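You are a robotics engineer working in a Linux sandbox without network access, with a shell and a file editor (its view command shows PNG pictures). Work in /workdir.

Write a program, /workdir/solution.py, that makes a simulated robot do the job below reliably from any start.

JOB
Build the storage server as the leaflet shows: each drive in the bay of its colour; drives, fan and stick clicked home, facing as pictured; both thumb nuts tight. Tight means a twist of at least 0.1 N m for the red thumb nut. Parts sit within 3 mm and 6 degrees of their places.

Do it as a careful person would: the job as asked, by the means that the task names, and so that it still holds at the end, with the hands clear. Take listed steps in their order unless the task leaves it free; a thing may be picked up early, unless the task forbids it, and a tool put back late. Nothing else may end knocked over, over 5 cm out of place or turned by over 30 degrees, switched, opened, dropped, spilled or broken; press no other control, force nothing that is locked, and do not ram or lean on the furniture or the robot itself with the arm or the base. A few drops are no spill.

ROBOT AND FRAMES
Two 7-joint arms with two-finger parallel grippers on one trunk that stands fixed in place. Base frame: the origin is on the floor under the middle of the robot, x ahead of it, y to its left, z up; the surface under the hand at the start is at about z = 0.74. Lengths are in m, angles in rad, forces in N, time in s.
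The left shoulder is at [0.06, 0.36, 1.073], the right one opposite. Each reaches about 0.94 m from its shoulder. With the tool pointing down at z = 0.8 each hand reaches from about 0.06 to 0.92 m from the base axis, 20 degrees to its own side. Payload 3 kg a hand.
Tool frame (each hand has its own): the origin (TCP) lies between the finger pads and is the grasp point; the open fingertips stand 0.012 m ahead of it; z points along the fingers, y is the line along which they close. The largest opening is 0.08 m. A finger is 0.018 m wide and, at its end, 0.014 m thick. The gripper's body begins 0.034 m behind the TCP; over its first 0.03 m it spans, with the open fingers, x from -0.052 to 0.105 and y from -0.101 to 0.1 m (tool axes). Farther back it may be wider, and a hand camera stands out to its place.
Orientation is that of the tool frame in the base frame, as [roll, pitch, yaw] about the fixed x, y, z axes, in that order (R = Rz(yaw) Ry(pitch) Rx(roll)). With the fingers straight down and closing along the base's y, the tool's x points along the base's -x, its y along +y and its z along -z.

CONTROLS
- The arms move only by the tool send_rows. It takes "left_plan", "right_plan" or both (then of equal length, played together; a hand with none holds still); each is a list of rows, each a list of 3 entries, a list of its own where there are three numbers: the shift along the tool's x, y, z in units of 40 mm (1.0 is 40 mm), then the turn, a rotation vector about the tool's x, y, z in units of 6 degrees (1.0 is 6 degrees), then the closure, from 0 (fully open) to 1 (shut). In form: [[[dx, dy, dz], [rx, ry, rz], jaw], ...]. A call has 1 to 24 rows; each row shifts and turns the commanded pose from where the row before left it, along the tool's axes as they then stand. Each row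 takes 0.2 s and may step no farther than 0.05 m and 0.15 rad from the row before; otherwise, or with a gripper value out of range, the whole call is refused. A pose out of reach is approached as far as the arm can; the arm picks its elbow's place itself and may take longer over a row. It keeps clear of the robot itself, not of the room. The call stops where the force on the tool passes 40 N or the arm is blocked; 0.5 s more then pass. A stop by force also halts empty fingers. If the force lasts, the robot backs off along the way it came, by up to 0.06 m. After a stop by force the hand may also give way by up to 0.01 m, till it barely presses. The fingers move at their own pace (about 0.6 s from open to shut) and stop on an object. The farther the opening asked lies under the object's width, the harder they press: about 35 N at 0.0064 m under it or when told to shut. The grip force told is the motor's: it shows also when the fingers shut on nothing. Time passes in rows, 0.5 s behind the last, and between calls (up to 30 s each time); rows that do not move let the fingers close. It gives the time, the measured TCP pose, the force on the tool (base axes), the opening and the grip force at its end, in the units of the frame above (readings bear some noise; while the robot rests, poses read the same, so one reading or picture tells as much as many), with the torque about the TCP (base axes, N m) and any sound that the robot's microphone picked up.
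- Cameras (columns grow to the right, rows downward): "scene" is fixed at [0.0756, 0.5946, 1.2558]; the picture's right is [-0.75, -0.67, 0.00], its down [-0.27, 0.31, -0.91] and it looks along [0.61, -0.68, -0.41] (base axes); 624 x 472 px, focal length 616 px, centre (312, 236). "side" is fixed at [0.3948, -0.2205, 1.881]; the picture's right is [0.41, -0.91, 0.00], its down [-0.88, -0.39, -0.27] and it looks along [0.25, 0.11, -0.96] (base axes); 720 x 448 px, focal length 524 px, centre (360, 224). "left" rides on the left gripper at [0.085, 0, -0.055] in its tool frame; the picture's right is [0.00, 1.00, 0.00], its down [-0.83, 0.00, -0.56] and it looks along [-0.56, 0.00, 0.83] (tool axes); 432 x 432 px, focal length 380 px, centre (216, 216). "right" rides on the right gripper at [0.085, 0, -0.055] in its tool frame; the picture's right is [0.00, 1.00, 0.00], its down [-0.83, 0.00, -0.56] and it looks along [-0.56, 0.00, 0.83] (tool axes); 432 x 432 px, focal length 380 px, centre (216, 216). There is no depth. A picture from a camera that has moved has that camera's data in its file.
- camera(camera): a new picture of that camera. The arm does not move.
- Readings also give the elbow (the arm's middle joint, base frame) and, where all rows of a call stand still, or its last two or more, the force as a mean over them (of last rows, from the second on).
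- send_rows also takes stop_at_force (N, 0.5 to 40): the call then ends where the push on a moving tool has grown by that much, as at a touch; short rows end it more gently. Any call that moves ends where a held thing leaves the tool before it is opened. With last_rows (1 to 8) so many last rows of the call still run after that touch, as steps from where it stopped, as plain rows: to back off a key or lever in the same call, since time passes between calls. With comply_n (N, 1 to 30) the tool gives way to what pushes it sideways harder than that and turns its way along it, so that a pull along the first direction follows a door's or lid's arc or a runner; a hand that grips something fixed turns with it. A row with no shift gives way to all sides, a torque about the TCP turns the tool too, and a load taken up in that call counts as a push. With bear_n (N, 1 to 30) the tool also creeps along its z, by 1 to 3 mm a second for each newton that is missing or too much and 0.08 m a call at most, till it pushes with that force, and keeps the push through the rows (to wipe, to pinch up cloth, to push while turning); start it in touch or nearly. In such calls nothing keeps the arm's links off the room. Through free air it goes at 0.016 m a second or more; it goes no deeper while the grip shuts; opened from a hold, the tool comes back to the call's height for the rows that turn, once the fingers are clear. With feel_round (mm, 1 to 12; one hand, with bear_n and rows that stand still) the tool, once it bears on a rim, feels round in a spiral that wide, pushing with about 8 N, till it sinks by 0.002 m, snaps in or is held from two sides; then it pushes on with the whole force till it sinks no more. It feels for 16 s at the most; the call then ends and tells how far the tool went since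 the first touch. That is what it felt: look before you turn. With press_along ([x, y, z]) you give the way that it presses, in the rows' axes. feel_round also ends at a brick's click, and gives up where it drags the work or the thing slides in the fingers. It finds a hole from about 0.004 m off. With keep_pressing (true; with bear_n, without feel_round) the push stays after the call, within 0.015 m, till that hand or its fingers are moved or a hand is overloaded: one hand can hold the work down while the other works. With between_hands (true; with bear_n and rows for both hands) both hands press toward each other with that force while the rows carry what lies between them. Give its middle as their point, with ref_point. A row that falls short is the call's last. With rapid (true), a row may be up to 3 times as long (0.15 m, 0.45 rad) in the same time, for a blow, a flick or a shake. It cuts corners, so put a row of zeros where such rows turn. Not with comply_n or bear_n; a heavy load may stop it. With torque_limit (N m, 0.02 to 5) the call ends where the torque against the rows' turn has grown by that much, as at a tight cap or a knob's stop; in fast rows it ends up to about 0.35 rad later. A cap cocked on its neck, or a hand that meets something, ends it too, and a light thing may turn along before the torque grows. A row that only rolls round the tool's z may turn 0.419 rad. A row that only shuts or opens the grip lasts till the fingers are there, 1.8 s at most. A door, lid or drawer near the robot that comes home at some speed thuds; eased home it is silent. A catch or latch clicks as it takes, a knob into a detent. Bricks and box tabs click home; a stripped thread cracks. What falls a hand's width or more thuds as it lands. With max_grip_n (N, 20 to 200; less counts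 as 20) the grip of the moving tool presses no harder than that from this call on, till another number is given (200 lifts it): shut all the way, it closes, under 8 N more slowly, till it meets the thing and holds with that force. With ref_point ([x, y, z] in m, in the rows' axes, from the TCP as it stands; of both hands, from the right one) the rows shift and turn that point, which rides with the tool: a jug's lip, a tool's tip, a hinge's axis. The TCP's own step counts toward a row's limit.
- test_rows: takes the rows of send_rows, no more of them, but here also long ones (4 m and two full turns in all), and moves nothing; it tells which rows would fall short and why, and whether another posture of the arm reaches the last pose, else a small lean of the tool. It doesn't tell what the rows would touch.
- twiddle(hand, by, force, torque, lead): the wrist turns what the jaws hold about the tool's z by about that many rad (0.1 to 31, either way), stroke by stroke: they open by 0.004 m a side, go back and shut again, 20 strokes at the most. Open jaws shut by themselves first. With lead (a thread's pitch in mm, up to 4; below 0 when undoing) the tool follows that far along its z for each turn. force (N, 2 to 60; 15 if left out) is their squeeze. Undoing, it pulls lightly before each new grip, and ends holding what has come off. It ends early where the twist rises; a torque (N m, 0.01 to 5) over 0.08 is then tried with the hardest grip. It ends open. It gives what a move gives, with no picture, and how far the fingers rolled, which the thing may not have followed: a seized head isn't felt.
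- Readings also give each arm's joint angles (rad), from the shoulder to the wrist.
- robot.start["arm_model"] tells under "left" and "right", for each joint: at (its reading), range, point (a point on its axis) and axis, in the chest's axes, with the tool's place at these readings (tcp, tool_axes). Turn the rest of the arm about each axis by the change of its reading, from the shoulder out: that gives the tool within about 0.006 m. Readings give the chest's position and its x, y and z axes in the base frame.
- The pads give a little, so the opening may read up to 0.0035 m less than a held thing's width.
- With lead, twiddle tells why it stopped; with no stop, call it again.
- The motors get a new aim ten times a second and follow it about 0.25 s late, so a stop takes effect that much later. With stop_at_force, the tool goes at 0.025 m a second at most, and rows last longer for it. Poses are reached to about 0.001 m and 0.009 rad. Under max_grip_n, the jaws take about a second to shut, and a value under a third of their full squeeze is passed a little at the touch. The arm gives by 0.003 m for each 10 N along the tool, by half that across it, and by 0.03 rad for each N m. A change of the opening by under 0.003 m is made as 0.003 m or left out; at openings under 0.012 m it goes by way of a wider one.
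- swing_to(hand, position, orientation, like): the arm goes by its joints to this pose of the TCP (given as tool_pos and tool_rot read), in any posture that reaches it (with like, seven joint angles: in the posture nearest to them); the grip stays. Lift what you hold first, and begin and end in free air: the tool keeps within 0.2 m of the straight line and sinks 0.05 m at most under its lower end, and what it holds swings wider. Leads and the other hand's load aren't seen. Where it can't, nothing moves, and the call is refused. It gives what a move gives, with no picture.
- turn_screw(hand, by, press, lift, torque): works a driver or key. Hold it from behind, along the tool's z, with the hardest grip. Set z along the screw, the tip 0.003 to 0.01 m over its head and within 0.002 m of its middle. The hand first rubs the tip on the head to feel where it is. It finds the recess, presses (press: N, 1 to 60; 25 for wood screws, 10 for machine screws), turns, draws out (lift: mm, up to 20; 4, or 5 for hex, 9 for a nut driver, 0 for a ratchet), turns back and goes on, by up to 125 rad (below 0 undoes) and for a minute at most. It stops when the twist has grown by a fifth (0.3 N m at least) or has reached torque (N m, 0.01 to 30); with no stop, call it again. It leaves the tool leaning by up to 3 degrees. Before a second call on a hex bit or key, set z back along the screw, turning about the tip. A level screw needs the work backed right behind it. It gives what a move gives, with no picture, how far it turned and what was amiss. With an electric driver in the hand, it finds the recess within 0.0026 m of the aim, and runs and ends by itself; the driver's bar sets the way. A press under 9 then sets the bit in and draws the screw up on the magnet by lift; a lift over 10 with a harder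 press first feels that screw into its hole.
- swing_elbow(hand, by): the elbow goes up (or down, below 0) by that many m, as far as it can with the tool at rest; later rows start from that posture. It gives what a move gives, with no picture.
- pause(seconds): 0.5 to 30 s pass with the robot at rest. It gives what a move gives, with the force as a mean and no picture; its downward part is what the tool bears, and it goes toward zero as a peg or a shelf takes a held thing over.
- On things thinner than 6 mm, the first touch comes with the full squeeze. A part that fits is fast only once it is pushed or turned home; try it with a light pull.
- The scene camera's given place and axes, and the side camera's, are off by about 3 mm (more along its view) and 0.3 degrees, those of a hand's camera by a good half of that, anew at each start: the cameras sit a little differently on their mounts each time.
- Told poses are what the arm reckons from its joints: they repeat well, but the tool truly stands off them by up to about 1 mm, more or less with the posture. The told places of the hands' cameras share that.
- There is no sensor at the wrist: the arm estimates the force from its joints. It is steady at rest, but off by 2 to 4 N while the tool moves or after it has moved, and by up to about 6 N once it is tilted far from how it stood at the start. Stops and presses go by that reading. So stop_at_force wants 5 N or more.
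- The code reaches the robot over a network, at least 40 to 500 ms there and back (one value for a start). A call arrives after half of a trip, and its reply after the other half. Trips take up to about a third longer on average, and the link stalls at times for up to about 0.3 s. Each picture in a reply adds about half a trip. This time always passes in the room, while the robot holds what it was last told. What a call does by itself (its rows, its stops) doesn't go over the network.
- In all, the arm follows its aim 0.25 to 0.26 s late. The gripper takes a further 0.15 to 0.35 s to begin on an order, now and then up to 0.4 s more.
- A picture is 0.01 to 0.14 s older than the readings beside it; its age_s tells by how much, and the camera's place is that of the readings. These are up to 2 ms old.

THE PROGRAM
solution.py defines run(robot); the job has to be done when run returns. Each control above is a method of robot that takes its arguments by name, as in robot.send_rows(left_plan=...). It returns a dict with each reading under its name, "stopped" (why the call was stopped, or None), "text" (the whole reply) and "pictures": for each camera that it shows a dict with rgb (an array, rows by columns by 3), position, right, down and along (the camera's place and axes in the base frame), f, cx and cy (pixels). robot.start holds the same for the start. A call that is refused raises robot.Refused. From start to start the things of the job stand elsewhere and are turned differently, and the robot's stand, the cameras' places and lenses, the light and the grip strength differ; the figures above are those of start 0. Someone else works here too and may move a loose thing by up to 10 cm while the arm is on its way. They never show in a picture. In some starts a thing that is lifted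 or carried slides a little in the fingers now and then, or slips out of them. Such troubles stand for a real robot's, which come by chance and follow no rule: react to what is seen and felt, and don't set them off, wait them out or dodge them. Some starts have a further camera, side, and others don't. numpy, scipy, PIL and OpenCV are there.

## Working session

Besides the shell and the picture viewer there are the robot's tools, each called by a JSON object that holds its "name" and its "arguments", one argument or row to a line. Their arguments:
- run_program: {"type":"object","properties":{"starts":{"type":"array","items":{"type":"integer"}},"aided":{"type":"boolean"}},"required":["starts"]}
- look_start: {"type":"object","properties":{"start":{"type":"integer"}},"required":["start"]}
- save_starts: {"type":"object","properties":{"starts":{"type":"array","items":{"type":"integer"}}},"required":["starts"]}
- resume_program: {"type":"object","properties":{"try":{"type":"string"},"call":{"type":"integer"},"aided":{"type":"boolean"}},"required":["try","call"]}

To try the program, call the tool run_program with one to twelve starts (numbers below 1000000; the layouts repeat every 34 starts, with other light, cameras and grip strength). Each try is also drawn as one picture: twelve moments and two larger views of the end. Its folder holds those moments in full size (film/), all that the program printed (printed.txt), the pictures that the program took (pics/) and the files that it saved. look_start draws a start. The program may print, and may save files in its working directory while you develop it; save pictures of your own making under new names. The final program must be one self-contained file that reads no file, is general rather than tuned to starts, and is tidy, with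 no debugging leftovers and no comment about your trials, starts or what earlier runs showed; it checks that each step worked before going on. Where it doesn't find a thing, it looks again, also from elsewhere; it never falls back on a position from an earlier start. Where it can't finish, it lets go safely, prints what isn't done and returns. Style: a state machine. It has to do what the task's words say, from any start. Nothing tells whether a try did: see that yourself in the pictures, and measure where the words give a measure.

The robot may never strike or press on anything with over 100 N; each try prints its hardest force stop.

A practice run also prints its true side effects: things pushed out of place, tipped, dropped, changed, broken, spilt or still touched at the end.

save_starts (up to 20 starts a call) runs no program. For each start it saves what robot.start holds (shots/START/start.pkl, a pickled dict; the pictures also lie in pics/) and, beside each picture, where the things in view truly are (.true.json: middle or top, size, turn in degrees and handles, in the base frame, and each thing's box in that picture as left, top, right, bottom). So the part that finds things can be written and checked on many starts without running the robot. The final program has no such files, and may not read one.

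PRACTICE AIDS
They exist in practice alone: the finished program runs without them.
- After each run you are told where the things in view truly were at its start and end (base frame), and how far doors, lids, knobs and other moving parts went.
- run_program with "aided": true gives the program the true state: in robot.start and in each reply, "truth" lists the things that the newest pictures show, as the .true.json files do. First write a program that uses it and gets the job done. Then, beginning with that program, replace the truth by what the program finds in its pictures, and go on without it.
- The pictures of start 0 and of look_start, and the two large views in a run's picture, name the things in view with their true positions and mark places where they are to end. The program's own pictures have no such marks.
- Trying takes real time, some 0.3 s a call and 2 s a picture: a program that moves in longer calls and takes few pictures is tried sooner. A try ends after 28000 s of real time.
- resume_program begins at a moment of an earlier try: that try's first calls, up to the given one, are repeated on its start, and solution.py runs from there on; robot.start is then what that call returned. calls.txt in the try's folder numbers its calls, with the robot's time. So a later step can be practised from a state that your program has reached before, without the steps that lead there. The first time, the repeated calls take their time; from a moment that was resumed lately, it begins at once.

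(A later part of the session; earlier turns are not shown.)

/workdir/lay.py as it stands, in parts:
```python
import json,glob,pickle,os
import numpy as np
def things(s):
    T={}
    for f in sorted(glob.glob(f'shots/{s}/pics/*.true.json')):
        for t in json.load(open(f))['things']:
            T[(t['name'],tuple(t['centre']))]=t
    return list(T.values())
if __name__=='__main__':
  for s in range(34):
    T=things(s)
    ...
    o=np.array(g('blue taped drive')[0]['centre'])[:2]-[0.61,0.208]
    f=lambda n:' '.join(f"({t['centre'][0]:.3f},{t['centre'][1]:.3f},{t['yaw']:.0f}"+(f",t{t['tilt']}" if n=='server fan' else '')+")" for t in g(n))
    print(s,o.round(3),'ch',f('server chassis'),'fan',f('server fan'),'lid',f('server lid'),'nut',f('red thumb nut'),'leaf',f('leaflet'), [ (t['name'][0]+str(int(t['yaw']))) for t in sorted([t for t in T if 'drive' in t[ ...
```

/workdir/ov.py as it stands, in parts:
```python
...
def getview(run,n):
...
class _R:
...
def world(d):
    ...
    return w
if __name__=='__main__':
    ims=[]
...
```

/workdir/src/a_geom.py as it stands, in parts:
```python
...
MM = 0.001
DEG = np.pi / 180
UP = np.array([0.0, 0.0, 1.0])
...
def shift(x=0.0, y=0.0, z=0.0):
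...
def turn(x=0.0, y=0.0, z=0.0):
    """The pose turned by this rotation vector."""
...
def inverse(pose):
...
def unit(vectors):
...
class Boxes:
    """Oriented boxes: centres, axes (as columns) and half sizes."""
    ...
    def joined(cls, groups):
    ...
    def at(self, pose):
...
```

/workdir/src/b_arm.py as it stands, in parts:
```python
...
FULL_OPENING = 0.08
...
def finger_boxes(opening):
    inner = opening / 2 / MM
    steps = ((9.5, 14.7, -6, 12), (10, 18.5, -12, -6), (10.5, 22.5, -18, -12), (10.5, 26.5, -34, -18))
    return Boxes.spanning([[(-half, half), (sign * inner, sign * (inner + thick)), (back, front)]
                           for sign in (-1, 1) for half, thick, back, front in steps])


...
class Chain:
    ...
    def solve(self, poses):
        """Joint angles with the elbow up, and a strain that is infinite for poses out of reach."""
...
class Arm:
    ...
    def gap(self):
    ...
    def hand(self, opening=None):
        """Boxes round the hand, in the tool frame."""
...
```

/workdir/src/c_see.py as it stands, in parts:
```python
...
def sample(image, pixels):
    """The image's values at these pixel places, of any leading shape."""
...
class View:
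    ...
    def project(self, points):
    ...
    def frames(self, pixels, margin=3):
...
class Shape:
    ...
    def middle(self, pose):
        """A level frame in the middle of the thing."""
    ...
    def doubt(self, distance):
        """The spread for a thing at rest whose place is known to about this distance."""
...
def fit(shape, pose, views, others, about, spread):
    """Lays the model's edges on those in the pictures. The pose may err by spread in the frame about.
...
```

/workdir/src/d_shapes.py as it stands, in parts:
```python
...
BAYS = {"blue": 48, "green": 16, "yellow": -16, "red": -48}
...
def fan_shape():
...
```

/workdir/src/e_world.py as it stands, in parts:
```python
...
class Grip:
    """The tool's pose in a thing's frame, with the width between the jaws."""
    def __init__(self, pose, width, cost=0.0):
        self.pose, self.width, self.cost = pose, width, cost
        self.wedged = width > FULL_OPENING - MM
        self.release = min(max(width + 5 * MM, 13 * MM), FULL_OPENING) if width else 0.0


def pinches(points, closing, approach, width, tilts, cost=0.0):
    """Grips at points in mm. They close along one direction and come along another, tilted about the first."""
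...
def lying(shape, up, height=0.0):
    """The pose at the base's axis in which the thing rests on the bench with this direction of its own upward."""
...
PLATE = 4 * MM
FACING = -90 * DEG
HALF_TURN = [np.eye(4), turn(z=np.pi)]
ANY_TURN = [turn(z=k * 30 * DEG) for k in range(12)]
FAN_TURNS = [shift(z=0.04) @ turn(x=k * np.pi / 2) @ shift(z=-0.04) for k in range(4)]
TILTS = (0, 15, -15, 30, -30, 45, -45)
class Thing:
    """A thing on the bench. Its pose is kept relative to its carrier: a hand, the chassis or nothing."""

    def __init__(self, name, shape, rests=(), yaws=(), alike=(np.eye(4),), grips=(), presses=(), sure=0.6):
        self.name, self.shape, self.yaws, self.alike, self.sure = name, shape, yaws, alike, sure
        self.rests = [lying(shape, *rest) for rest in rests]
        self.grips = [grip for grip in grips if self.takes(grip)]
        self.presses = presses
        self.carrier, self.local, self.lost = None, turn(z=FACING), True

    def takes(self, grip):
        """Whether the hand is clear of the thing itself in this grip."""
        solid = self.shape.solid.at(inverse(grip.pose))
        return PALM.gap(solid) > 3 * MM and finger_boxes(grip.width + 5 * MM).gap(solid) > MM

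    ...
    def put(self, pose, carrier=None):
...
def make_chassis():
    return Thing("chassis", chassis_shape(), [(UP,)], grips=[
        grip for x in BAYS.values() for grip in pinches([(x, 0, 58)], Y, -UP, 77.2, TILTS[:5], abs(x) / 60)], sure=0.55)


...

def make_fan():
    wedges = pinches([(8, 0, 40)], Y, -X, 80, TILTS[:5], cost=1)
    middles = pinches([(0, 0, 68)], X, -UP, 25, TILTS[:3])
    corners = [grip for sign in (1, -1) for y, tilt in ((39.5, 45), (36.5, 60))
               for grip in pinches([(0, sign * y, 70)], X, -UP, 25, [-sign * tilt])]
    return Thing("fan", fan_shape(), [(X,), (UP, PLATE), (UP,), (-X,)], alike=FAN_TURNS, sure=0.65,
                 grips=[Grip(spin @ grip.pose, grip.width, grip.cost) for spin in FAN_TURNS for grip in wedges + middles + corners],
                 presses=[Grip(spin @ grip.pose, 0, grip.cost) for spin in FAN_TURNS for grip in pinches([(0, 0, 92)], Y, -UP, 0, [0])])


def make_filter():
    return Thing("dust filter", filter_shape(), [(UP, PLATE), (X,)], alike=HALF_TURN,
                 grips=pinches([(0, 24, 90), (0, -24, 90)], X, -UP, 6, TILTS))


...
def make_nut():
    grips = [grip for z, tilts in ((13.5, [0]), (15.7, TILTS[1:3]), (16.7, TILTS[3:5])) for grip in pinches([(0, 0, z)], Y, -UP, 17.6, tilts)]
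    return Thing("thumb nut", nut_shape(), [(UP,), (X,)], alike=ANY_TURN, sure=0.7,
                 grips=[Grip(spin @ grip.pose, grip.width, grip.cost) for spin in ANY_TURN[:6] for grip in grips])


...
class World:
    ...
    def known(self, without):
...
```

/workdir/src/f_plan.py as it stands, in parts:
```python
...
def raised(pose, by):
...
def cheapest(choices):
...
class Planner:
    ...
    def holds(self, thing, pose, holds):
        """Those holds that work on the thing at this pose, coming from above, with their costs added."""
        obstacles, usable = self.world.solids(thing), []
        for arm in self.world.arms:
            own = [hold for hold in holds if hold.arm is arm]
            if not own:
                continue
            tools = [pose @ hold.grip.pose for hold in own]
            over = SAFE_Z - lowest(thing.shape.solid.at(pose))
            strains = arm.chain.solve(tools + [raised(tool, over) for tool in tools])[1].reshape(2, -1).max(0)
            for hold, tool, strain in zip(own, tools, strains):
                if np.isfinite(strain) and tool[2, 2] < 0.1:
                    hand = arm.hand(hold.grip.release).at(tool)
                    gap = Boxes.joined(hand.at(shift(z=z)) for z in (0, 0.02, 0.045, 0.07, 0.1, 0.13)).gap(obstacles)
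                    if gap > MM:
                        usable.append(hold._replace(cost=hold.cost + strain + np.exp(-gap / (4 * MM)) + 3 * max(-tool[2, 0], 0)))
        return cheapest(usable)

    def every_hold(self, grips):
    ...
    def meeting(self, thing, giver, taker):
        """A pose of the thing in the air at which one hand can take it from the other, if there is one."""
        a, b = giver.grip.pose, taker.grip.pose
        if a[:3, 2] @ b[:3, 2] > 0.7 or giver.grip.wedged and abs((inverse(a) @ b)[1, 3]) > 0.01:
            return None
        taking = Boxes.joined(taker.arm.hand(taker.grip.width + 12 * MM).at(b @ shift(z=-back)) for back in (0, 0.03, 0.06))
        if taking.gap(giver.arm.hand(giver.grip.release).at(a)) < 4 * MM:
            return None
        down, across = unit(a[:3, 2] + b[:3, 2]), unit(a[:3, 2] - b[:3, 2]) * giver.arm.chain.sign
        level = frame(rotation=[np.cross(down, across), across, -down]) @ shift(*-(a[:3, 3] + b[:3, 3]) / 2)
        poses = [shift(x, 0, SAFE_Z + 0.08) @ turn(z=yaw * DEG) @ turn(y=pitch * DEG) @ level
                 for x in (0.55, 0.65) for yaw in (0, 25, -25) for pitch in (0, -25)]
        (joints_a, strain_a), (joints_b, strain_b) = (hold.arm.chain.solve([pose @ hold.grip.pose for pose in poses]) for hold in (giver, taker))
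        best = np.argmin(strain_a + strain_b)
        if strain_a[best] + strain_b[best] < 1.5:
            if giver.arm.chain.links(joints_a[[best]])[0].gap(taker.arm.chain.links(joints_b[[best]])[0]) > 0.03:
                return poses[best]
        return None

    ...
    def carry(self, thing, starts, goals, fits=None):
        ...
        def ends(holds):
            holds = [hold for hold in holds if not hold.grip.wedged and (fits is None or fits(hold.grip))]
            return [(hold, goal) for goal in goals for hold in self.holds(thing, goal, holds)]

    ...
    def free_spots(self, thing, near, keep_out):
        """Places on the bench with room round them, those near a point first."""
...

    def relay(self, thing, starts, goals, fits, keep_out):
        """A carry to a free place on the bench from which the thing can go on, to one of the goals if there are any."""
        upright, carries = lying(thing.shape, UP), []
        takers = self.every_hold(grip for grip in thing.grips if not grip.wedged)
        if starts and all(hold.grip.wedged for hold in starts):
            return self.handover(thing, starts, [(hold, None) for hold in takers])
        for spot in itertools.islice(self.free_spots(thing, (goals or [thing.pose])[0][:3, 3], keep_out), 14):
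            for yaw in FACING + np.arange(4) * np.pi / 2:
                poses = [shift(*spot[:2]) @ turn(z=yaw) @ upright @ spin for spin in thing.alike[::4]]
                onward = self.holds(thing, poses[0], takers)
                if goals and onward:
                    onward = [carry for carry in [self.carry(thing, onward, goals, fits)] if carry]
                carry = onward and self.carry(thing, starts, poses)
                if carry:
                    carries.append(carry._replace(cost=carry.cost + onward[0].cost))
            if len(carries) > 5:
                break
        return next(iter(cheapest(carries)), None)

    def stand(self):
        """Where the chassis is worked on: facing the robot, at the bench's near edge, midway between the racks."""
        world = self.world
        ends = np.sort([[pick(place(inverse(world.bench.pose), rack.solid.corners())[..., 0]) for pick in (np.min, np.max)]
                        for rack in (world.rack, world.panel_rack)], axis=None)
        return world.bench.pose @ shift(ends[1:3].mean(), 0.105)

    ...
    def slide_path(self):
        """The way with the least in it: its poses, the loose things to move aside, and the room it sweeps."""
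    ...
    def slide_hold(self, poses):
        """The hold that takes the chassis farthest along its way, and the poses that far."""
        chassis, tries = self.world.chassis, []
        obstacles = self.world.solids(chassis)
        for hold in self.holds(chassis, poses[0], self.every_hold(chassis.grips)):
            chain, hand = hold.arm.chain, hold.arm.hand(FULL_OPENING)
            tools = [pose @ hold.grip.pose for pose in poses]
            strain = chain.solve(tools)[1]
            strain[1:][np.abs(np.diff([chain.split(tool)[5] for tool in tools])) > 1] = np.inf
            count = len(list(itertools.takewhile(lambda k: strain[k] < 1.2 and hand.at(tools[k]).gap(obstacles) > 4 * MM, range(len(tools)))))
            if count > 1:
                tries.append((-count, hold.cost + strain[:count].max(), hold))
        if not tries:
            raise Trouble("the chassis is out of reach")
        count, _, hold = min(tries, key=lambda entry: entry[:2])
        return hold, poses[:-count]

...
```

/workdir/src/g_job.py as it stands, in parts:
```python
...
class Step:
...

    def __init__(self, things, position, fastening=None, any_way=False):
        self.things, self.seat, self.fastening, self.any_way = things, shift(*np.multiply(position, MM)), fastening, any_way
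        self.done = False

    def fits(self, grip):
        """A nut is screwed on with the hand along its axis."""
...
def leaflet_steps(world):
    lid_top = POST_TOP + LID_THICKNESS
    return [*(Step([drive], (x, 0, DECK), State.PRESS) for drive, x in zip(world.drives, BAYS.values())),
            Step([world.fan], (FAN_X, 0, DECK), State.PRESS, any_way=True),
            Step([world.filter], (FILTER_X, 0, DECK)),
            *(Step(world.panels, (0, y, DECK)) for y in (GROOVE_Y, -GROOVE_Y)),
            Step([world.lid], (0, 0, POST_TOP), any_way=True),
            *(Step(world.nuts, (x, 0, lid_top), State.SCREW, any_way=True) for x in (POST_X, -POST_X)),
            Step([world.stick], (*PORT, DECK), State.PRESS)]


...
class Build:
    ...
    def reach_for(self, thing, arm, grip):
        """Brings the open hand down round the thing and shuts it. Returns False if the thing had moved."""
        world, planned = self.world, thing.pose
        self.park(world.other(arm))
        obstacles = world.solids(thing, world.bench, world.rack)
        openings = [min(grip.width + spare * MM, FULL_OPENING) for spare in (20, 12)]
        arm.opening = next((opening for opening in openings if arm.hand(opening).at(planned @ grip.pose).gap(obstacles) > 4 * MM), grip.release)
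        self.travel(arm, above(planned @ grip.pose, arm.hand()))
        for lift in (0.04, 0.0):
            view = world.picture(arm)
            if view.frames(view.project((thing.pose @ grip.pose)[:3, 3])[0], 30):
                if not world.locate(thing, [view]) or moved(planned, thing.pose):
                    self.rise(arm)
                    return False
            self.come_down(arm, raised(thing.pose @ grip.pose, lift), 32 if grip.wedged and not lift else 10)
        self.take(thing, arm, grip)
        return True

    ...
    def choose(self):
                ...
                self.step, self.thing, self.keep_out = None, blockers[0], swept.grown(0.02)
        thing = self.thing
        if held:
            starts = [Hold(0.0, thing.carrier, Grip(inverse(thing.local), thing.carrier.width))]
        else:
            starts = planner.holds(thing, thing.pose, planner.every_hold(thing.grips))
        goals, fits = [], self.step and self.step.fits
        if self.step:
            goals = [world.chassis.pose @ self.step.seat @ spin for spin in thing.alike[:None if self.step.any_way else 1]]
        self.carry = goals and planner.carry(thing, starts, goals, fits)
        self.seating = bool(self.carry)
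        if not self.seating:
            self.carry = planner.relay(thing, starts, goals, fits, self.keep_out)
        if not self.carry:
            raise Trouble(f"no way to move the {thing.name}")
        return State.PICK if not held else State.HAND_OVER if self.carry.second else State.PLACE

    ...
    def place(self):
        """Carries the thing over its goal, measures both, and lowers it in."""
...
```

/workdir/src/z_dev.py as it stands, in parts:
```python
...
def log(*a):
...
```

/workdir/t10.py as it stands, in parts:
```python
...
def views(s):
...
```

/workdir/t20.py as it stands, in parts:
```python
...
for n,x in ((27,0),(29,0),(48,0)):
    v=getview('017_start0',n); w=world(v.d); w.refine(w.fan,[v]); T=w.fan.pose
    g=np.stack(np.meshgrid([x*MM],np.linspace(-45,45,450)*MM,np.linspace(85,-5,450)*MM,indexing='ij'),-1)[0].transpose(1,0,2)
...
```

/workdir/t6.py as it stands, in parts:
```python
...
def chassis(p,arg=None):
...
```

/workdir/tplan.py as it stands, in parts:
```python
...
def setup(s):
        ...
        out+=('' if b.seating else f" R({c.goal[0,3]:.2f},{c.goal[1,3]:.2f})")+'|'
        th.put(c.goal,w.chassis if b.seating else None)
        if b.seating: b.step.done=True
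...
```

```bash
cd /workdir && export OMP_NUM_THREADS=1 && cat > t21.py <<'E'
from ov import *
import lay,t10
def harmonic(v,T,x=0,rs=(18,36),ks=(7,14)):
    r=np.arange(rs[0],rs[1],1.0)*MM; a=np.arange(168)*2*np.pi/168
    P=np.stack([np.full((len(r),len(a)),x*MM),r[:,None]*np.cos(a),0.04+r[:,None]*np.sin(a)],-1)
    im=np.log(sample(v.root,v.project(place(T,P))[0]).mean(2))
    return [(im*np.exp(-1j*k*a)).mean() for k in ks],im
def report(name,v,sh,T):
    T,q=fit(sh,T,[v],Boxes(),sh.middle(T),sh.doubt(3*MM))
    c=place(T,[0,0,0.04]); ob=np.arccos(unit(v.eye-c)@T[:3,0])/DEG
    if not v.frames(v.project(c)[0],30) or q<0.4: return
    print(name,'obl %.0f d %.2f q %.2f'%(ob,np.linalg.norm(v.eye-c),q),*['| x%d '%x+' '.join('%.3f %4.0f'%(abs(h),np.angle(h)/DEG) for h in harmonic(v,T,x)[0]) for x in (0,6,12)])
sh=fan_shape(); rest=lying(sh,X)
def truepose(s):
    t=[t for t in lay.things(s) if t['name']=='server fan'][0]
    if t['tilt']!=90: return None
    T=shift(*t['centre'][:2])@turn(z=t['yaw']*DEG)@rest
    return T
if __name__=='__main__':
  print(rest.round(3))
  for s in (0,1,2,4,5,8,15,20):
    T=truepose(s)
    if T is None: continue
    for v in t10.views(s): report(s,v,sh,T)
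  for run,s,ns in (('017_start0',0,(27,29,46,48)),('016_start0',0,(4,6,24)),('014_start7',7,(4,6)),('015_start28',28,(4,6,11,22,24))):
    for n in ns: report(run+':%d'%n,getview(run,n),sh,truepose(s))
E
python t21.py
```

```text
[[ 0.    0.   -1.    0.04]
 [ 0.    1.    0.    0.  ]
 [ 1.    0.    0.    0.75]
 [ 0.    0.    0.    1.  ]]
0 obl 6 d 0.54 q 0.82 | x0 0.014  116 0.008  171 | x6 0.013  124 0.009  176 | x12 0.012  135 0.010  179
0 obl 24 d 0.59 q 0.66 | x0 0.014  169 0.017  115 | x6 0.021  133 0.013  131 | x12 0.025  113 0.002  133
2 obl 20 d 0.57 q 0.78 | x0 0.029  116 0.014  113 | x6 0.029  123 0.010  121 | x12 0.024  132 0.004 -141
2 obl 15 d 0.56 q 0.79 | x0 0.022  135 0.011  174 | x6 0.025  140 0.012  162 | x12 0.023  141 0.007  165
4 obl 17 d 0.56 q 0.68 | x0 0.016  117 0.010  121 | x6 0.018  126 0.010  152 | x12 0.019  130 0.009  174
4 obl 27 d 0.60 q 0.80 | x0 0.043  168 0.012 -127 | x6 0.055  147 0.017 -140 | x12 0.041  131 0.007 -146
15 obl 15 d 0.55 q 0.66 | x0 0.030  125 0.014 -133 | x6 0.026  128 0.011 -158 | x12 0.019  133 0.006  174
15 obl 23 d 0.58 q 0.71 | x0 0.030  116 0.018  121 | x6 0.028  111 0.011  136 | x12 0.019   91 0.006 -108
20 obl 7 d 0.55 q 0.78 | x0 0.019    5 0.006  -12 | x6 0.018   13 0.004  -36 | x12 0.016   20 0.002  -55
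20 obl 25 d 0.59 q 0.43 | x0 0.005  123 0.010  -65 | x6 0.005 -175 0.006   -6 | x12 0.006 -132 0.007   64
017_start0:27 obl 20 d 0.25 q 0.79 | x0 0.079  167 0.027 -166 | x6 0.080  151 0.032 -175 | x12 0.062  136 0.014 -156
017_start0:29 obl 39 d 0.13 q 0.77 | x0 0.081  173 0.013   45 | x6 0.118  139 0.039 -156 | x12 0.040   91 0.001   96
017_start0:46 obl 38 d 0.14 q 0.77 | x0 0.080  170 0.014   44 | x6 0.120  141 0.041 -159 | x12 0.040   94 0.009  175
017_start0:48 obl 20 d 0.25 q 0.80 | x0 0.084  164 0.029 -174 | x6 0.083  150 0.032 -179 | x12 0.064  133 0.014 -171
016_start0:4 obl 15 d 0.56 q 0.73 | x0 0.033  145 0.014 -111 | x6 0.033  138 0.011 -142 | x12 0.029  129 0.008 -171
016_start0:6 obl 28 d 0.62 q 0.70 | x0 0.032  154 0.015   80 | x6 0.032  134 0.011  104 | x12 0.020  101 0.002  -73
016_start0:24 obl 9 d 0.56 q 0.84 | x0 0.016   96 0.008  166 | x6 0.018  100 0.008  139 | x12 0.019  102 0.006  132
014_start7:4 obl 26 d 0.61 q 0.84 | x0 0.005  148 0.006  -99 | x6 0.014  132 0.004 -114 | x12 0.018  130 0.002 -166
015_start28:4 obl 31 d 0.64 q 0.72 | x0 0.010  149 0.008  -90 | x6 0.023  139 0.008 -133 | x12 0.019  137 0.004  172
015_start28:6 obl 23 d 0.60 q 0.81 | x0 0.010  136 0.007  119 | x6 0.010  133 0.005  143 | x12 0.005  103 0.002  -83
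015_start28:11 obl 33 d 0.67 q 0.81 | x0 0.020  176 0.001  -30 | x6 0.025  161 0.012  146 | x12 0.016  127 0.006  139
015_start28:22 obl 9 d 0.55 q 0.68 | x0 0.018  159 0.009  167 | x6 0.018  152 0.009  170 | x12 0.018  144 0.007  166
015_start28:24 obl 20 d 0.58 q 0.76 | x0 0.015  138 0.007 -101 | x6 0.017  150 0.008 -123 | x12 0.016  160 0.008 -154
```

```bash
cd /workdir && export OMP_NUM_THREADS=1 OPENBLAS_NUM_THREADS=1 && cat > ed.py <<'E'
"""tiny exact-replace helper"""
def ed(name,*pairs):
    import glob
    p=glob.glob(f'/workdir/src/{name}_*.py')[0]; s=open(p).read()
    for a,b in zip(pairs[::2],pairs[1::2]):
        assert s.count(a)==1,(s.count(a),a)
        s=s.replace(a,b)
    open(p,'w').write(s)
def cut(name,start,end,new):
    import glob
    p=glob.glob(f'/workdir/src/{name}_*.py')[0]; s=open(p).read()
    assert s.count(start)==1,(s.count(start),start)
    i=s.index(start); j=s.index(end,i+len(start)) if end else len(s)
    open(p,'w').write(s[:i]+new+s[j:])
E
python - <<'E'
from ed import *
cut('e','def make_fan():','def make_filter','''def make_fan():
    edges = pinches([(8, 0, 40)], Y, -X, 80, TILTS[:5]) + pinches([(8, 0, 58)], Y, -X, 80, [45])
    faces = [grip for sign in (1, -1) for y, z, tilt in ((26, 83, 0), (28, 82, 15), (31, 79, 30), (26, 83.5, -15))
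             for grip in pinches([(0, sign * y, z)], X, -UP, 25, [-sign * tilt])]
    return Thing("fan", fan_shape(), [(X,), (UP, PLATE), (UP,), (-X,)], alike=FAN_TURNS, sure=0.65,
                 grips=[Grip(spin @ grip.pose, grip.width, grip.cost) for spin in FAN_TURNS for grip in edges + faces],
                 presses=pinches([(0, 0, 92)], Y, -UP, 0, [0]) + pinches([(0, 0, 95)], X, -UP, 0, TILTS[1:5]))


''')
ed('e','self.wedged = width > FULL_OPENING - MM','self.snug = width > FULL_OPENING - MM',
'ANY_TURN = [turn(z=k * 30 * DEG) for k in range(12)]','ANY_TURN = [turn(z=k * 15 * DEG) for k in range(24)]',
'ANY_TURN[:6]','ANY_TURN[:12]',
'''        grip for x in BAYS.values() for grip in pinches([(x, 0, 58)], Y, -UP, 77.2, TILTS[:5], abs(x) / 60)], sure=0.55)''',
'''        grip for x in BAYS.values() for z, tilts in ((58, [0]), (60, TILTS[1:3]), (61, TILTS[3:5]))
        for grip in pinches([(x, 0, z)], Y, -UP, 77.2, tilts, abs(x) / 60)], sure=0.55)''')
ed('f',' or giver.grip.wedged and abs((inverse(a) @ b)[1, 3]) > 0.01:',' or taker.grip.snug:',
'if not hold.grip.wedged and (fits is None or fits(hold.grip))]','if fits is None or fits(hold.grip)]',
'strain[k] < 1.2','strain[k] < 1.6')
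cut('f','    def relay(','    def stand(','''    def relay(self, thing, starts, goals, fits, keep_out):
        """A carry to a free place on the bench from which the thing can go on, to one of the goals if there are any."""
        carries = []
        for spot in itertools.islice(self.free_spots(thing, (goals or [thing.pose])[0][:3, 3], keep_out), 14):
            for rest, yaw in itertools.product(thing.berths, FACING + np.arange(4) * np.pi / 2):
                pose = shift(*spot[:2]) @ turn(z=yaw) @ rest
                onward = self.holds(thing, pose, self.every_hold(thing.grips))
                if goals and onward:
                    onward = [carry for carry in [self.carry(thing, onward, goals, fits)] if carry]
                carry = onward and self.carry(thing, starts, [pose @ spin for spin in thing.alike[::6]])
                if carry:
                    carries.append(carry._replace(cost=carry.cost + onward[0].cost))
            if len(carries) > 5:
                break
        return next(iter(cheapest(carries)), None)

''')
ed('e','''        self.rests = [lying(shape, *rest) for rest in rests]
''','''        self.rests = [lying(shape, *rest) for rest in rests]
        self.berths = [lying(shape, up) for up in berths]
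''','presses=(), sure=0.6):','presses=(), berths=(UP,), sure=0.6):','alike=FAN_TURNS, sure=0.65,','alike=FAN_TURNS, berths=[X], sure=0.65,')
ed('g','32 if grip.wedged and not lift','32 if grip.snug and not lift',
'''fastening=None, any_way=False):
        self.things, self.seat, self.fastening, self.any_way = things, shift(*np.multiply(position, MM)), fastening, any_way
''','''fastening=None, any_way=False, short=0.0):
        self.things, self.seat, self.fastening, self.any_way = things, shift(*np.multiply(position, MM)), fastening, any_way
        self.short = short
''','State.PRESS, any_way=True),','State.PRESS, short=11 * MM),',
'goals = [world.chassis.pose @ self.step.seat @ spin for','goals = [raised(world.chassis.pose @ self.step.seat @ spin, self.step.short) for')
E
cat > tp.sh <<'E'
export OMP_NUM_THREADS=1 OPENBLAS_NUM_THREADS=1
python tplan.py $(seq 0 2 33) > tmp/p0.txt 2>&1 & python tplan.py $(seq 1 2 33) > tmp/p1.txt 2>&1; wait; cat tmp/p0.txt tmp/p1.txt | sort -n | sed 's/|blue/|b/;s/|gree/|g/;s/|yell/|y/;s/|red/|r/;s/thum/nut/g;s/TROUBLE/!!/'
E
time bash tp.sh
```

```text
0: slide r0 80/80 |b l30|g r15|y l0|r l0| !! no way to move the fan 10s
1: nut r15 R(0.63,-0.62)|slide r0 70/70 |b l30|g r15|y l0|r l0| !! no way to move the fan 3s
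2: fan l15 R(0.83,0.31)|nut l30 R(0.68,0.42)|slide r0 17/17 |b l0|g l0|y l0|r l0|fan l15 R(0.73,-0.03)|fan r15>l l60|dust l0| !! no way to move the side panel 11s
3: nut l0 R(0.62,0.37)|slide r0 12/12 |b l0|g l0|y l0|r l0| !! no way to move the fan 11s
4: nut l0 R(0.64,0.27)|nut r0 R(0.56,-0.67)|slide r0 58/58 |b r0|g r15|y r0|r r0| !! no way to move the fan 10s
5: nut l0 R(0.69,0.32)|slide r0 15/15 |b l30|g r15|y l0|r l0| !! no way to move the fan 9s
6:  !! no way to move the nutb nut 11s
7: nut l0 R(0.64,0.37)|nut l0 R(0.54,0.37)|slide r0 68/68 |b l0|g l0|y l0|r l0|fan l15 R(0.73,-0.02)|fan r0>l l90|dust l0| !! no way to move the side panel 13s
8: nut r0 R(0.68,-0.45)|nut r15 R(0.70,-0.39)|slide l0 16/16 |b l0|g l0|y l0|r l0|fan l30v>r r60|dust l0| !! no way to move the side panel 5s
9: nut l0 R(0.67,0.37)|slide r0 11/11 |b l0|g l0|y l0|r l0| !! no way to move the fan 4s
10: nut l0 R(0.62,0.42)|slide r0 20/20 |b l0|g l0|y l0|r l0|fan l30 R(0.77,-0.05)|fan r0>l l60|dust l0| !! no way to move the side panel 8s
11: nut l15v R(0.66,0.42)|nut r0 R(0.72,-0.24)|slide r0 18/18 |b l0|g l0|y l0|r l0| !! no way to move the fan 9s
12: slide l0 40/40 |b l0|g l0|y l0|r l0|fan l15 R(0.81,-0.05)|fan r0>l l60|dust l0| !! no way to move the side panel 8s
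13: nut r0 R(0.70,-0.29)|slide r0 21/21 |b l0|g l0|y l0|r l0|fan l15 R(0.77,-0.06)|fan r0>l l90|dust l0| !! no way to move the side panel 9s
14: nut r0 R(0.56,-0.52)|slide r0 17/17 |b l0|g l0|y l0|r l0|fan l15 R(0.81,-0.05)|fan r0>l l60|dust l0| !! no way to move the side panel 12s
15: fan l30 R(0.87,0.33)|nut l0 R(0.68,0.32)|slide r0 33/33 |b r0|g l0|y l0|r l0|fan l30 R(0.77,-0.07)|fan r0>l l90|dust l0| !! no way to move the side panel 13s
16: slide r0 65/65 |b l0|g l0|y l0|r l0| !! no way to move the fan 9s
17: nut r0 R(0.59,-0.67)|slide r0 36/36 |b r0|g r15|y l30|r r0| !! no way to move the fan 9s
18: fan r0 R(0.78,-0.63)|nut l0 R(0.69,0.32)|nut l0 R(0.65,0.28)|slide r0 20/20 |b l30|g r15|y l0|r l0|fan r0>l l60|dust l0| !! no way to move the side panel 5s
19: nut r30 R(0.60,-0.57)|nut r0 R(0.68,-0.57)|slide r0 19/19 |b l0|g l0|y l0|r l0|fan l15 R(0.77,0.02)|fan r0>l l90|dust l0| !! no way to move the side panel 12s
20: nut r0 R(0.72,-0.36)|slide r0 11/11 |b r0|g l0|y l0|r l0| !! no way to move the fan 7s
21: nut l0 R(0.69,0.37)|slide r0 15/15 |b l0|g l0|y l0|r l0| !! no way to move the fan 7s
22: fan l30 R(0.96,0.34)|nut r0 R(0.63,-0.57)|slide r0 16/16 |b l0|g l0|y l0|r l0| !! no way to move the fan 11s
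23: nut l0 R(0.73,0.32)|nut r0 R(0.65,-0.62)|slide r30 21/21 |b l30|g r15|y l0|r l0| !! no way to move the fan 13s
24: slide r0 17/17 |b l0|g l0|y l0|r l0| !! no way to move the fan 7s
25: fan l30 R(0.88,0.34)|nut l15 R(0.65,0.37)|nut r30 R(0.59,-0.53)| !! the chassis is out of reach 8s
26: slide r0 14/14 |b l0|g l0|y l0|r l0|fan l15 R(0.81,-0.05)|fan r0>l l60|dust l0| !! no way to move the side panel 9s
27: fan l15 R(0.83,0.34)|nut r0 R(0.64,-0.57)|slide r0 16/16 |b l0|g l0|y l0|r l0|fan l15 R(0.73,-0.06)|fan r0>l l90|dust l0| !! no way to move the side panel 13s
28: fan l15 R(0.87,0.32)| !! no way to move the nutb nut 16s
29: nut r0 R(0.56,-0.57)|slide r0 38/38 |b l0|g l0|y l0|r l0|fan l15 R(0.81,-0.02)|fan r0>l l60|dust l0| !! no way to move the side panel 16s
30: nut r0 R(0.77,-0.36)|nut r0 R(0.61,-0.62)|slide r15 22/22 |b l30|g r15|y l0|r l0|fan r90>l l90|dust l0| !! no way to move the side panel 5s
31: nut r0 R(0.59,-0.62)|slide r0 12/12 |b l30|g r15|y l0|r l0| !! no way to move the fan 6s
32: nut r0 R(0.59,-0.62)|slide r0 14/14 |b l30|g r15|y l0|r l0| !! no way to move the fan 4s
33: nut r0 R(0.66,-0.62)|nut l0 R(0.66,0.32)|slide r0 27/27 |b r0|g l0|y l0|r l0|fan l30 R(0.77,-0.03)|fan r0>l l90|dust l0| !! no way to move the side panel 13s
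real	2m54.970s
user	5m15.600s
sys	0m0.611s
```

```bash
cd /workdir && export OMP_NUM_THREADS=1 OPENBLAS_NUM_THREADS=1 && cat > t16.py <<'E'
from tplan import *
def show(w,th,pose,grips):
    for g in grips:
        t=pose@g.pose
        if t[2,2]>0.1: continue
        gaps=[(float(round(Boxes.joined(w.arms[0].hand(g.release).at(raised(t,z)) for z in (0,.02,.045,.07,.1)).gap(o.solid)*1000,1)),o.name) for o in w.known([th])]
        r=[a.chain.solve([t,raised(t,0.15)]) for a in w.arms]
        print((t[:3,3]-pose[:3,3])*1000,'z',t[:3,2],'x',t[:3,0],min(gaps),*[x[1] for x in r])
if __name__=='__main__':
    b=setup(int(sys.argv[1])); w=b.world; w.chassis.put(b.planner.stand())
    for st,th in zip(b.steps,w.drives): th.put(w.chassis.pose@st.seat,w.chassis)
    show(w,w.fan,raised(w.chassis.pose@b.steps[4].seat,0.011),[g for g in w.fan.grips if not g.snug and g.pose[2,2]<-0.8])
    for st,th in zip(b.steps[4:],[w.fan,w.filter]): th.put(w.chassis.pose@st.seat,w.chassis)
    print('panel');show(w,w.panels[0],w.chassis.pose@b.steps[6].seat,w.panels[0].grips[:10:2])
    print('rack');show(w,w.panels[0],w.panels[0].pose,w.panels[0].grips[:10:2])
E
python t16.py 3
```

```text
[26.  0. 83.] z [ 0.  0. -1.] x [1. 0. 0.] (-0.0, 'blue drive') [0.54  inf] [0.09 0.07]
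[26.  0. 83.] z [ 0.  0. -1.] x [-1. -0.  0.] (-0.0, 'blue drive') [0.53  inf] [0.04 0.02]
[28.  0. 82.] z [-0.26 -0.   -0.97] x [ 0.97  0.   -0.26] (-2.0, 'blue drive') [inf inf] [0.1 0.1]
[28.  0. 82.] z [-0.26 -0.   -0.97] x [-0.97 -0.    0.26] (-2.0, 'blue drive') [inf inf] [0.04 0.04]
[31.  0. 79.] z [-0.5  -0.   -0.87] x [ 0.87  0.   -0.5 ] (-2.0, 'blue drive') [inf inf] [0.17 0.2 ]
[31.  0. 79.] z [-0.5  -0.   -0.87] x [-0.87 -0.    0.5 ] (-2.0, 'blue drive') [inf inf] [0.1  0.13]
[26.   0.  83.5] z [ 0.26  0.   -0.97] x [0.97 0.   0.26] (-2.0, 'blue drive') [0.18 0.2 ] [0.11 0.08]
[26.   0.  83.5] z [ 0.26  0.   -0.97] x [-0.97 -0.   -0.26] (-2.0, 'blue drive') [0.19 0.2 ] [0.09 0.05]
[-26.   0.  83.] z [ 0.  0. -1.] x [1. 0. 0.] (-0.2, 'blue drive') [0.17 0.22] [0.11 0.08]
[-26.   0.  83.] z [ 0.  0. -1.] x [-1. -0.  0.] (-0.2, 'blue drive') [0.17 0.22] [0.06 0.04]
[-28.   0.  82.] z [ 0.26  0.   -0.97] x [0.97 0.   0.26] (-2.2, 'blue drive') [0.09 0.08] [0.16 0.11]
[-28.   0.  82.] z [ 0.26  0.   -0.97] x [-0.97 -0.   -0.26] (-2.2, 'blue drive') [0.11 0.09] [0.15 0.09]
[-31.   0.  79.] z [ 0.5   0.   -0.87] x [0.87 0.   0.5 ] (-2.2, 'blue drive') [0.08 0.05] [0.23 0.18]
[-31.   0.  79.] z [ 0.5   0.   -0.87] x [-0.87 -0.   -0.5 ] (-2.2, 'blue drive') [0.15 0.09] [0.56 0.18]
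[-26.    0.   83.5] z [-0.26 -0.   -0.97] x [ 0.97  0.   -0.26] (-2.2, 'blue drive') [0.6 inf] [0.09 0.07]
[-26.    0.   83.5] z [-0.26 -0.   -0.97] x [-0.97 -0.    0.26] (-2.2, 'blue drive') [0.6 inf] [0.03 0.02]
panel
[  0. -72.  96.] z [ 0.  0. -1.] x [-0.  1.  0.] (4.0, 'fan') [0.88  inf] [0.71 0.7 ]
[  0. -72.  96.] z [-0.    0.26 -0.97] x [-0.    0.97  0.26] (2.0, 'fan') [inf inf] [0.23 0.3 ]
[  0. -72.  96.] z [ 0.   -0.26 -0.97] x [-0.    0.97 -0.26] (4.1, 'fan') [0.26 0.32] [inf inf]
[  0. -72.  96.] z [-0.    0.5  -0.87] x [-0.    0.87  0.5 ] (0.9, 'fan') [inf inf] [0.09 0.12]
[  0. -72.  96.] z [ 0.   -0.5  -0.87] x [ 0.   -0.87  0.5 ] (1.8, 'blue drive') [0.68 0.97] [0.05 0.05]
rack
[  0. -72.  96.] z [ 0.  0. -1.] x [-0.  1.  0.] (13.5, 'side panel') [inf inf] [0.19 0.16]
[  0. -72.  96.] z [-0.    0.26 -0.97] x [-0.    0.97  0.26] (13.5, 'side panel') [inf inf] [0.09 0.08]
[  0. -72.  96.] z [ 0.   -0.26 -0.97] x [-0.    0.97 -0.26] (13.5, 'side panel') [inf inf] [0.68 0.38]
[  0. -72.  96.] z [-0.    0.5  -0.87] x [-0.    0.87  0.5 ] (13.5, 'side panel') [inf inf] [0.06 0.05]
[  0. -72.  96.] z [ 0.   -0.5  -0.87] x [ 0.   -0.87  0.5 ] (12.4, 'side panel') [inf inf] [0.07 0.06]
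```

```bash
cd /workdir && export OMP_NUM_THREADS=1 OPENBLAS_NUM_THREADS=1 && python - <<'E'
from ed import *
cut('e','    faces = [grip for sign','    return Thing("fan"','''    faces = [grip for y in (26, -26) for z, tilts in ((84, [0]), (86, TILTS[1:3])) for grip in pinches([(0, y, z)], X, -UP, 25, tilts)]
''')
ed('e','max(width + 5 * MM, 13 * MM)','max(width + 4 * MM, 13 * MM)','finger_boxes(grip.width + 5 * MM)','finger_boxes(grip.width + 4 * MM)')
s=open('tplan.py').read().replace("th.put(c.goal,w.chassis if b.seating else None)","th.put(raised(c.goal,-b.step.short if b.seating else 0),w.chassis if b.seating else None)"); open('tplan.py','w').write(s)
E
python t16.py 3 | head -12;  python tplan.py 0 3 16
```

```text
[26.  0. 84.] z [ 0.  0. -1.] x [1. 0. 0.] (1.0, 'blue drive') [0.54  inf] [0.09 0.07]
[26.  0. 84.] z [ 0.  0. -1.] x [-1. -0.  0.] (1.0, 'blue drive') [0.53  inf] [0.04 0.02]
[26.  0. 86.] z [ 0.26  0.   -0.97] x [0.97 0.   0.26] (0.2, 'blue drive') [0.18 0.2 ] [0.11 0.08]
[26.  0. 86.] z [ 0.26  0.   -0.97] x [-0.97 -0.   -0.26] (0.2, 'blue drive') [0.19 0.21] [0.09 0.05]
[26.  0. 86.] z [-0.26 -0.   -0.97] x [ 0.97  0.   -0.26] (0.8, 'blue drive') [inf inf] [0.1 0.1]
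[26.  0. 86.] z [-0.26 -0.   -0.97] x [-0.97 -0.    0.26] (0.8, 'blue drive') [inf inf] [0.04 0.04]
[-26.   0.  84.] z [ 0.  0. -1.] x [1. 0. 0.] (0.8, 'blue drive') [0.17 0.22] [0.11 0.08]
[-26.   0.  84.] z [ 0.  0. -1.] x [-1. -0.  0.] (0.8, 'blue drive') [0.17 0.22] [0.06 0.04]
[-26.   0.  86.] z [ 0.26  0.   -0.97] x [0.97 0.   0.26] (0.5, 'blue drive') [0.09 0.09] [0.16 0.11]
[-26.   0.  86.] z [ 0.26  0.   -0.97] x [-0.97 -0.   -0.26] (0.5, 'blue drive') [0.11 0.1 ] [0.14 0.08]
[-26.   0.  86.] z [-0.26 -0.   -0.97] x [ 0.97  0.   -0.26] (0.0, 'blue drive') [0.6 inf] [0.09 0.07]
[-26.   0.  86.] z [-0.26 -0.   -0.97] x [-0.97 -0.    0.26] (0.0, 'blue drive') [0.6 inf] [0.03 0.02]
0: slide r0 80/80 |blue l30|gree r15|yell l0|red l0| TROUBLE no way to move the fan 8s
3: thum l0 R(0.62,0.37)|slide r0 12/12 |blue l0|gree l0|yell l0|red l0| TROUBLE no way to move the fan 9s
16: slide r0 65/65 |blue l0|gree l0|yell l0|red l0| TROUBLE no way to move the fan 8s
```

```bash
cd /workdir && export OMP_NUM_THREADS=1 OPENBLAS_NUM_THREADS=1 && python - <<'E'
from ed import *
ed('b','steps = ((9.5, 14.7, -6, 12), (10, 18.5, -12, -6), (10.5, 22.5, -18, -12), (10.5, 26.5, -34, -18))','steps = ((9.3, 14.5, -6, 12), (9.5, 17.3, -9, -6), (10, 19.7, -13, -9), (10, 22.6, -18, -13), (10.5, 26.5, -34, -18))')
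ed('g','short=11 * MM','short=12 * MM')
ed('f','if gap > MM:','if gap > 0.5 * MM:')
E
cat > t22.py <<'E'
from tplan import *
b=setup(int(sys.argv[1])); w=b.world; w.chassis.put(b.planner.stand()); P=b.planner; th=w.fan
for st,d in zip(b.steps,w.drives): d.put(w.chassis.pose@st.seat,w.chassis)
starts=P.holds(th,th.pose,P.every_hold(th.grips))
ends=P.holds(th,raised(w.chassis.pose@b.steps[4].seat,0.012),P.every_hold(th.grips))
f=lambda h:f"{h.arm.side[0]} p{(h.grip.pose[:3,3]*1000).round()} z{h.grip.pose[:3,2].round(2)} x{h.grip.pose[:3,0].round(2)} c{h.cost:.2f}"
for h in starts: print('S',f(h))
for h in ends: print('E',f(h))
for g in starts:
  for t in ends:
    if g.arm is t.arm: continue
    a,bb=g.grip.pose,t.grip.pose
    taking = Boxes.joined(t.arm.hand(t.grip.width + 12 * MM).at(bb @ shift(z=-back)) for back in (0, 0.03, 0.06))
    gap=taking.gap(g.arm.hand(g.grip.release).at(a))
    if gap>-0.005 and abs(a[2,0])>0.5: print(f(g),'|',f(t),'gap %.1f'%(gap*1000),P.meeting(th,g,t) is not None)
E
python t22.py 3 | cut -c1-200 | head -60
```

```text
S l p[ 8.  0. 40.] z[-0.97  0.26 -0.  ] x[ 0.26  0.97 -0.  ] c0.97
S l p[ 8.  0. 40.] z[-0.97  0.26 -0.  ] x[ 0.26  0.97 -0.  ] c0.97
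E r p[ 0. 26. 84.] z[ 0.  0. -1.] x[ 0. -1.  0.] c0.65
E r p[ 0. 26. 84.] z[ 0.  0. -1.] x[0. 1. 0.] c0.70
E r p[  0. -26.  84.] z[ 0.  0. -1.] x[ 0. -1.  0.] c0.70
E r p[  0. -26.  84.] z[ 0.  0. -1.] x[0. 1. 0.] c0.74
E l p[  0. -26.  84.] z[ 0.  0. -1.] x[ 0. -1.  0.] c0.84
E l p[  0. -26.  84.] z[ 0.  0. -1.] x[0. 1. 0.] c0.84
E l p[  0. -44.  66.] z[ 0.  1. -0.] x[0. 0. 1.] c0.95
E r p[ 0. 26. 86.] z[ 0.   -0.26 -0.97] x[ 0.   -0.97  0.26] c1.06
E l p[  0. -26.  86.] z[ 0.    0.26 -0.97] x[0.   0.97 0.26] c1.16
E r p[  0. -26.  86.] z[ 0.   -0.26 -0.97] x[ 0.   -0.97  0.26] c1.16
E l p[  0. -46.  66.] z[ 0.    0.97 -0.26] x[0.   0.26 0.97] c1.16
E r p[ 0. 26. 86.] z[ 0.    0.26 -0.97] x[0.   0.97 0.26] c1.20
E r p[  0. -26.  86.] z[ 0.    0.26 -0.97] x[0.   0.97 0.26] c1.22
E l p[ 0. 26. 86.] z[ 0.    0.26 -0.97] x[0.   0.97 0.26] c1.28
E l p[ 0. 26. 84.] z[ 0.  0. -1.] x[ 0. -1.  0.] c1.54
E l p[ 0. 26. 84.] z[ 0.  0. -1.] x[0. 1. 0.] c1.55
E r p[ 0. 26. 86.] z[ 0.   -0.26 -0.97] x[ 0.    0.97 -0.26] c1.90
E l p[  0. -26.  86.] z[ 0.    0.26 -0.97] x[ 0.   -0.97 -0.26] c1.95
E r p[ 0. 26. 86.] z[ 0.    0.26 -0.97] x[ 0.   -0.97 -0.26] c1.96
E r p[  0. -26.  86.] z[ 0.    0.26 -0.97] x[ 0.   -0.97 -0.26] c1.98
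E r p[  0. -26.  86.] z[ 0.   -0.26 -0.97] x[ 0.    0.97 -0.26] c2.00
E l p[ 0. 26. 86.] z[ 0.    0.26 -0.97] x[ 0.   -0.97 -0.26] c2.06
```

```bash
cd /workdir && export OMP_NUM_THREADS=1 OPENBLAS_NUM_THREADS=1 && cat > t23.py <<'E'
from t16 import *
for s in (6,28):
    b=setup(s); w=b.world; P=b.planner
    path,bl,sw=P.slide_path(); print(s,[(t.name,t.pose[:2,3]) for t in bl],P.stand()[:2,3])
    for th in bl:
        if th in w.nuts:
            print(th.pose[:2,3],len(P.holds(th,th.pose,P.every_hold(th.grips))))
            res=[]
            for g in th.grips:
                t=th.pose@g.pose
                res.append((min((float(round(Boxes.joined(w.arms[0].hand(g.release).at(raised(t,z)) for z in (0,.02,.045,.07,.1,.13)).gap(o.solid)*1000,1)),o.name) for o in w.known([th])),t[:3,2].round(2).tolist(),t[:3,0].round(2).tolist()))
            for r in sorted(res)[::-1][:4]: print('   ',r)
E
python t23.py
```

```text
6 [('thumb nut', array([ 0.67, -0.12]))] [0.62 0.02]
[ 0.67 -0.12] 0
    ((-5.5, 'chassis'), [0.2, 0.17, -0.97], [0.74, 0.62, 0.26])
    ((-5.5, 'chassis'), [0.0, 0.0, -1.0], [0.77, 0.64, 0.0])
    ((-12.5, 'side panel'), [0.0, 0.0, -1.0], [-0.77, -0.64, 0.0])
    ((-20.5, 'chassis'), [0.0, 0.0, -1.0], [0.64, -0.77, 0.0])
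28 [('fan', array([0.81, 0.04])), ('thumb nut', array([0.54, 0.18]))] [0.62 0.02]
[0.54 0.18] 0
    ((-3.4, 'chassis'), [0.18, 0.19, -0.97], [-0.67, -0.69, -0.26])
    ((-8.9, 'chassis'), [0.35, 0.36, -0.87], [0.6, 0.62, 0.5])
    ((-8.9, 'chassis'), [0.35, 0.36, -0.87], [-0.6, -0.62, -0.5])
    ((-13.5, 'green drive'), [0.18, 0.19, -0.97], [0.67, 0.69, 0.26])
```

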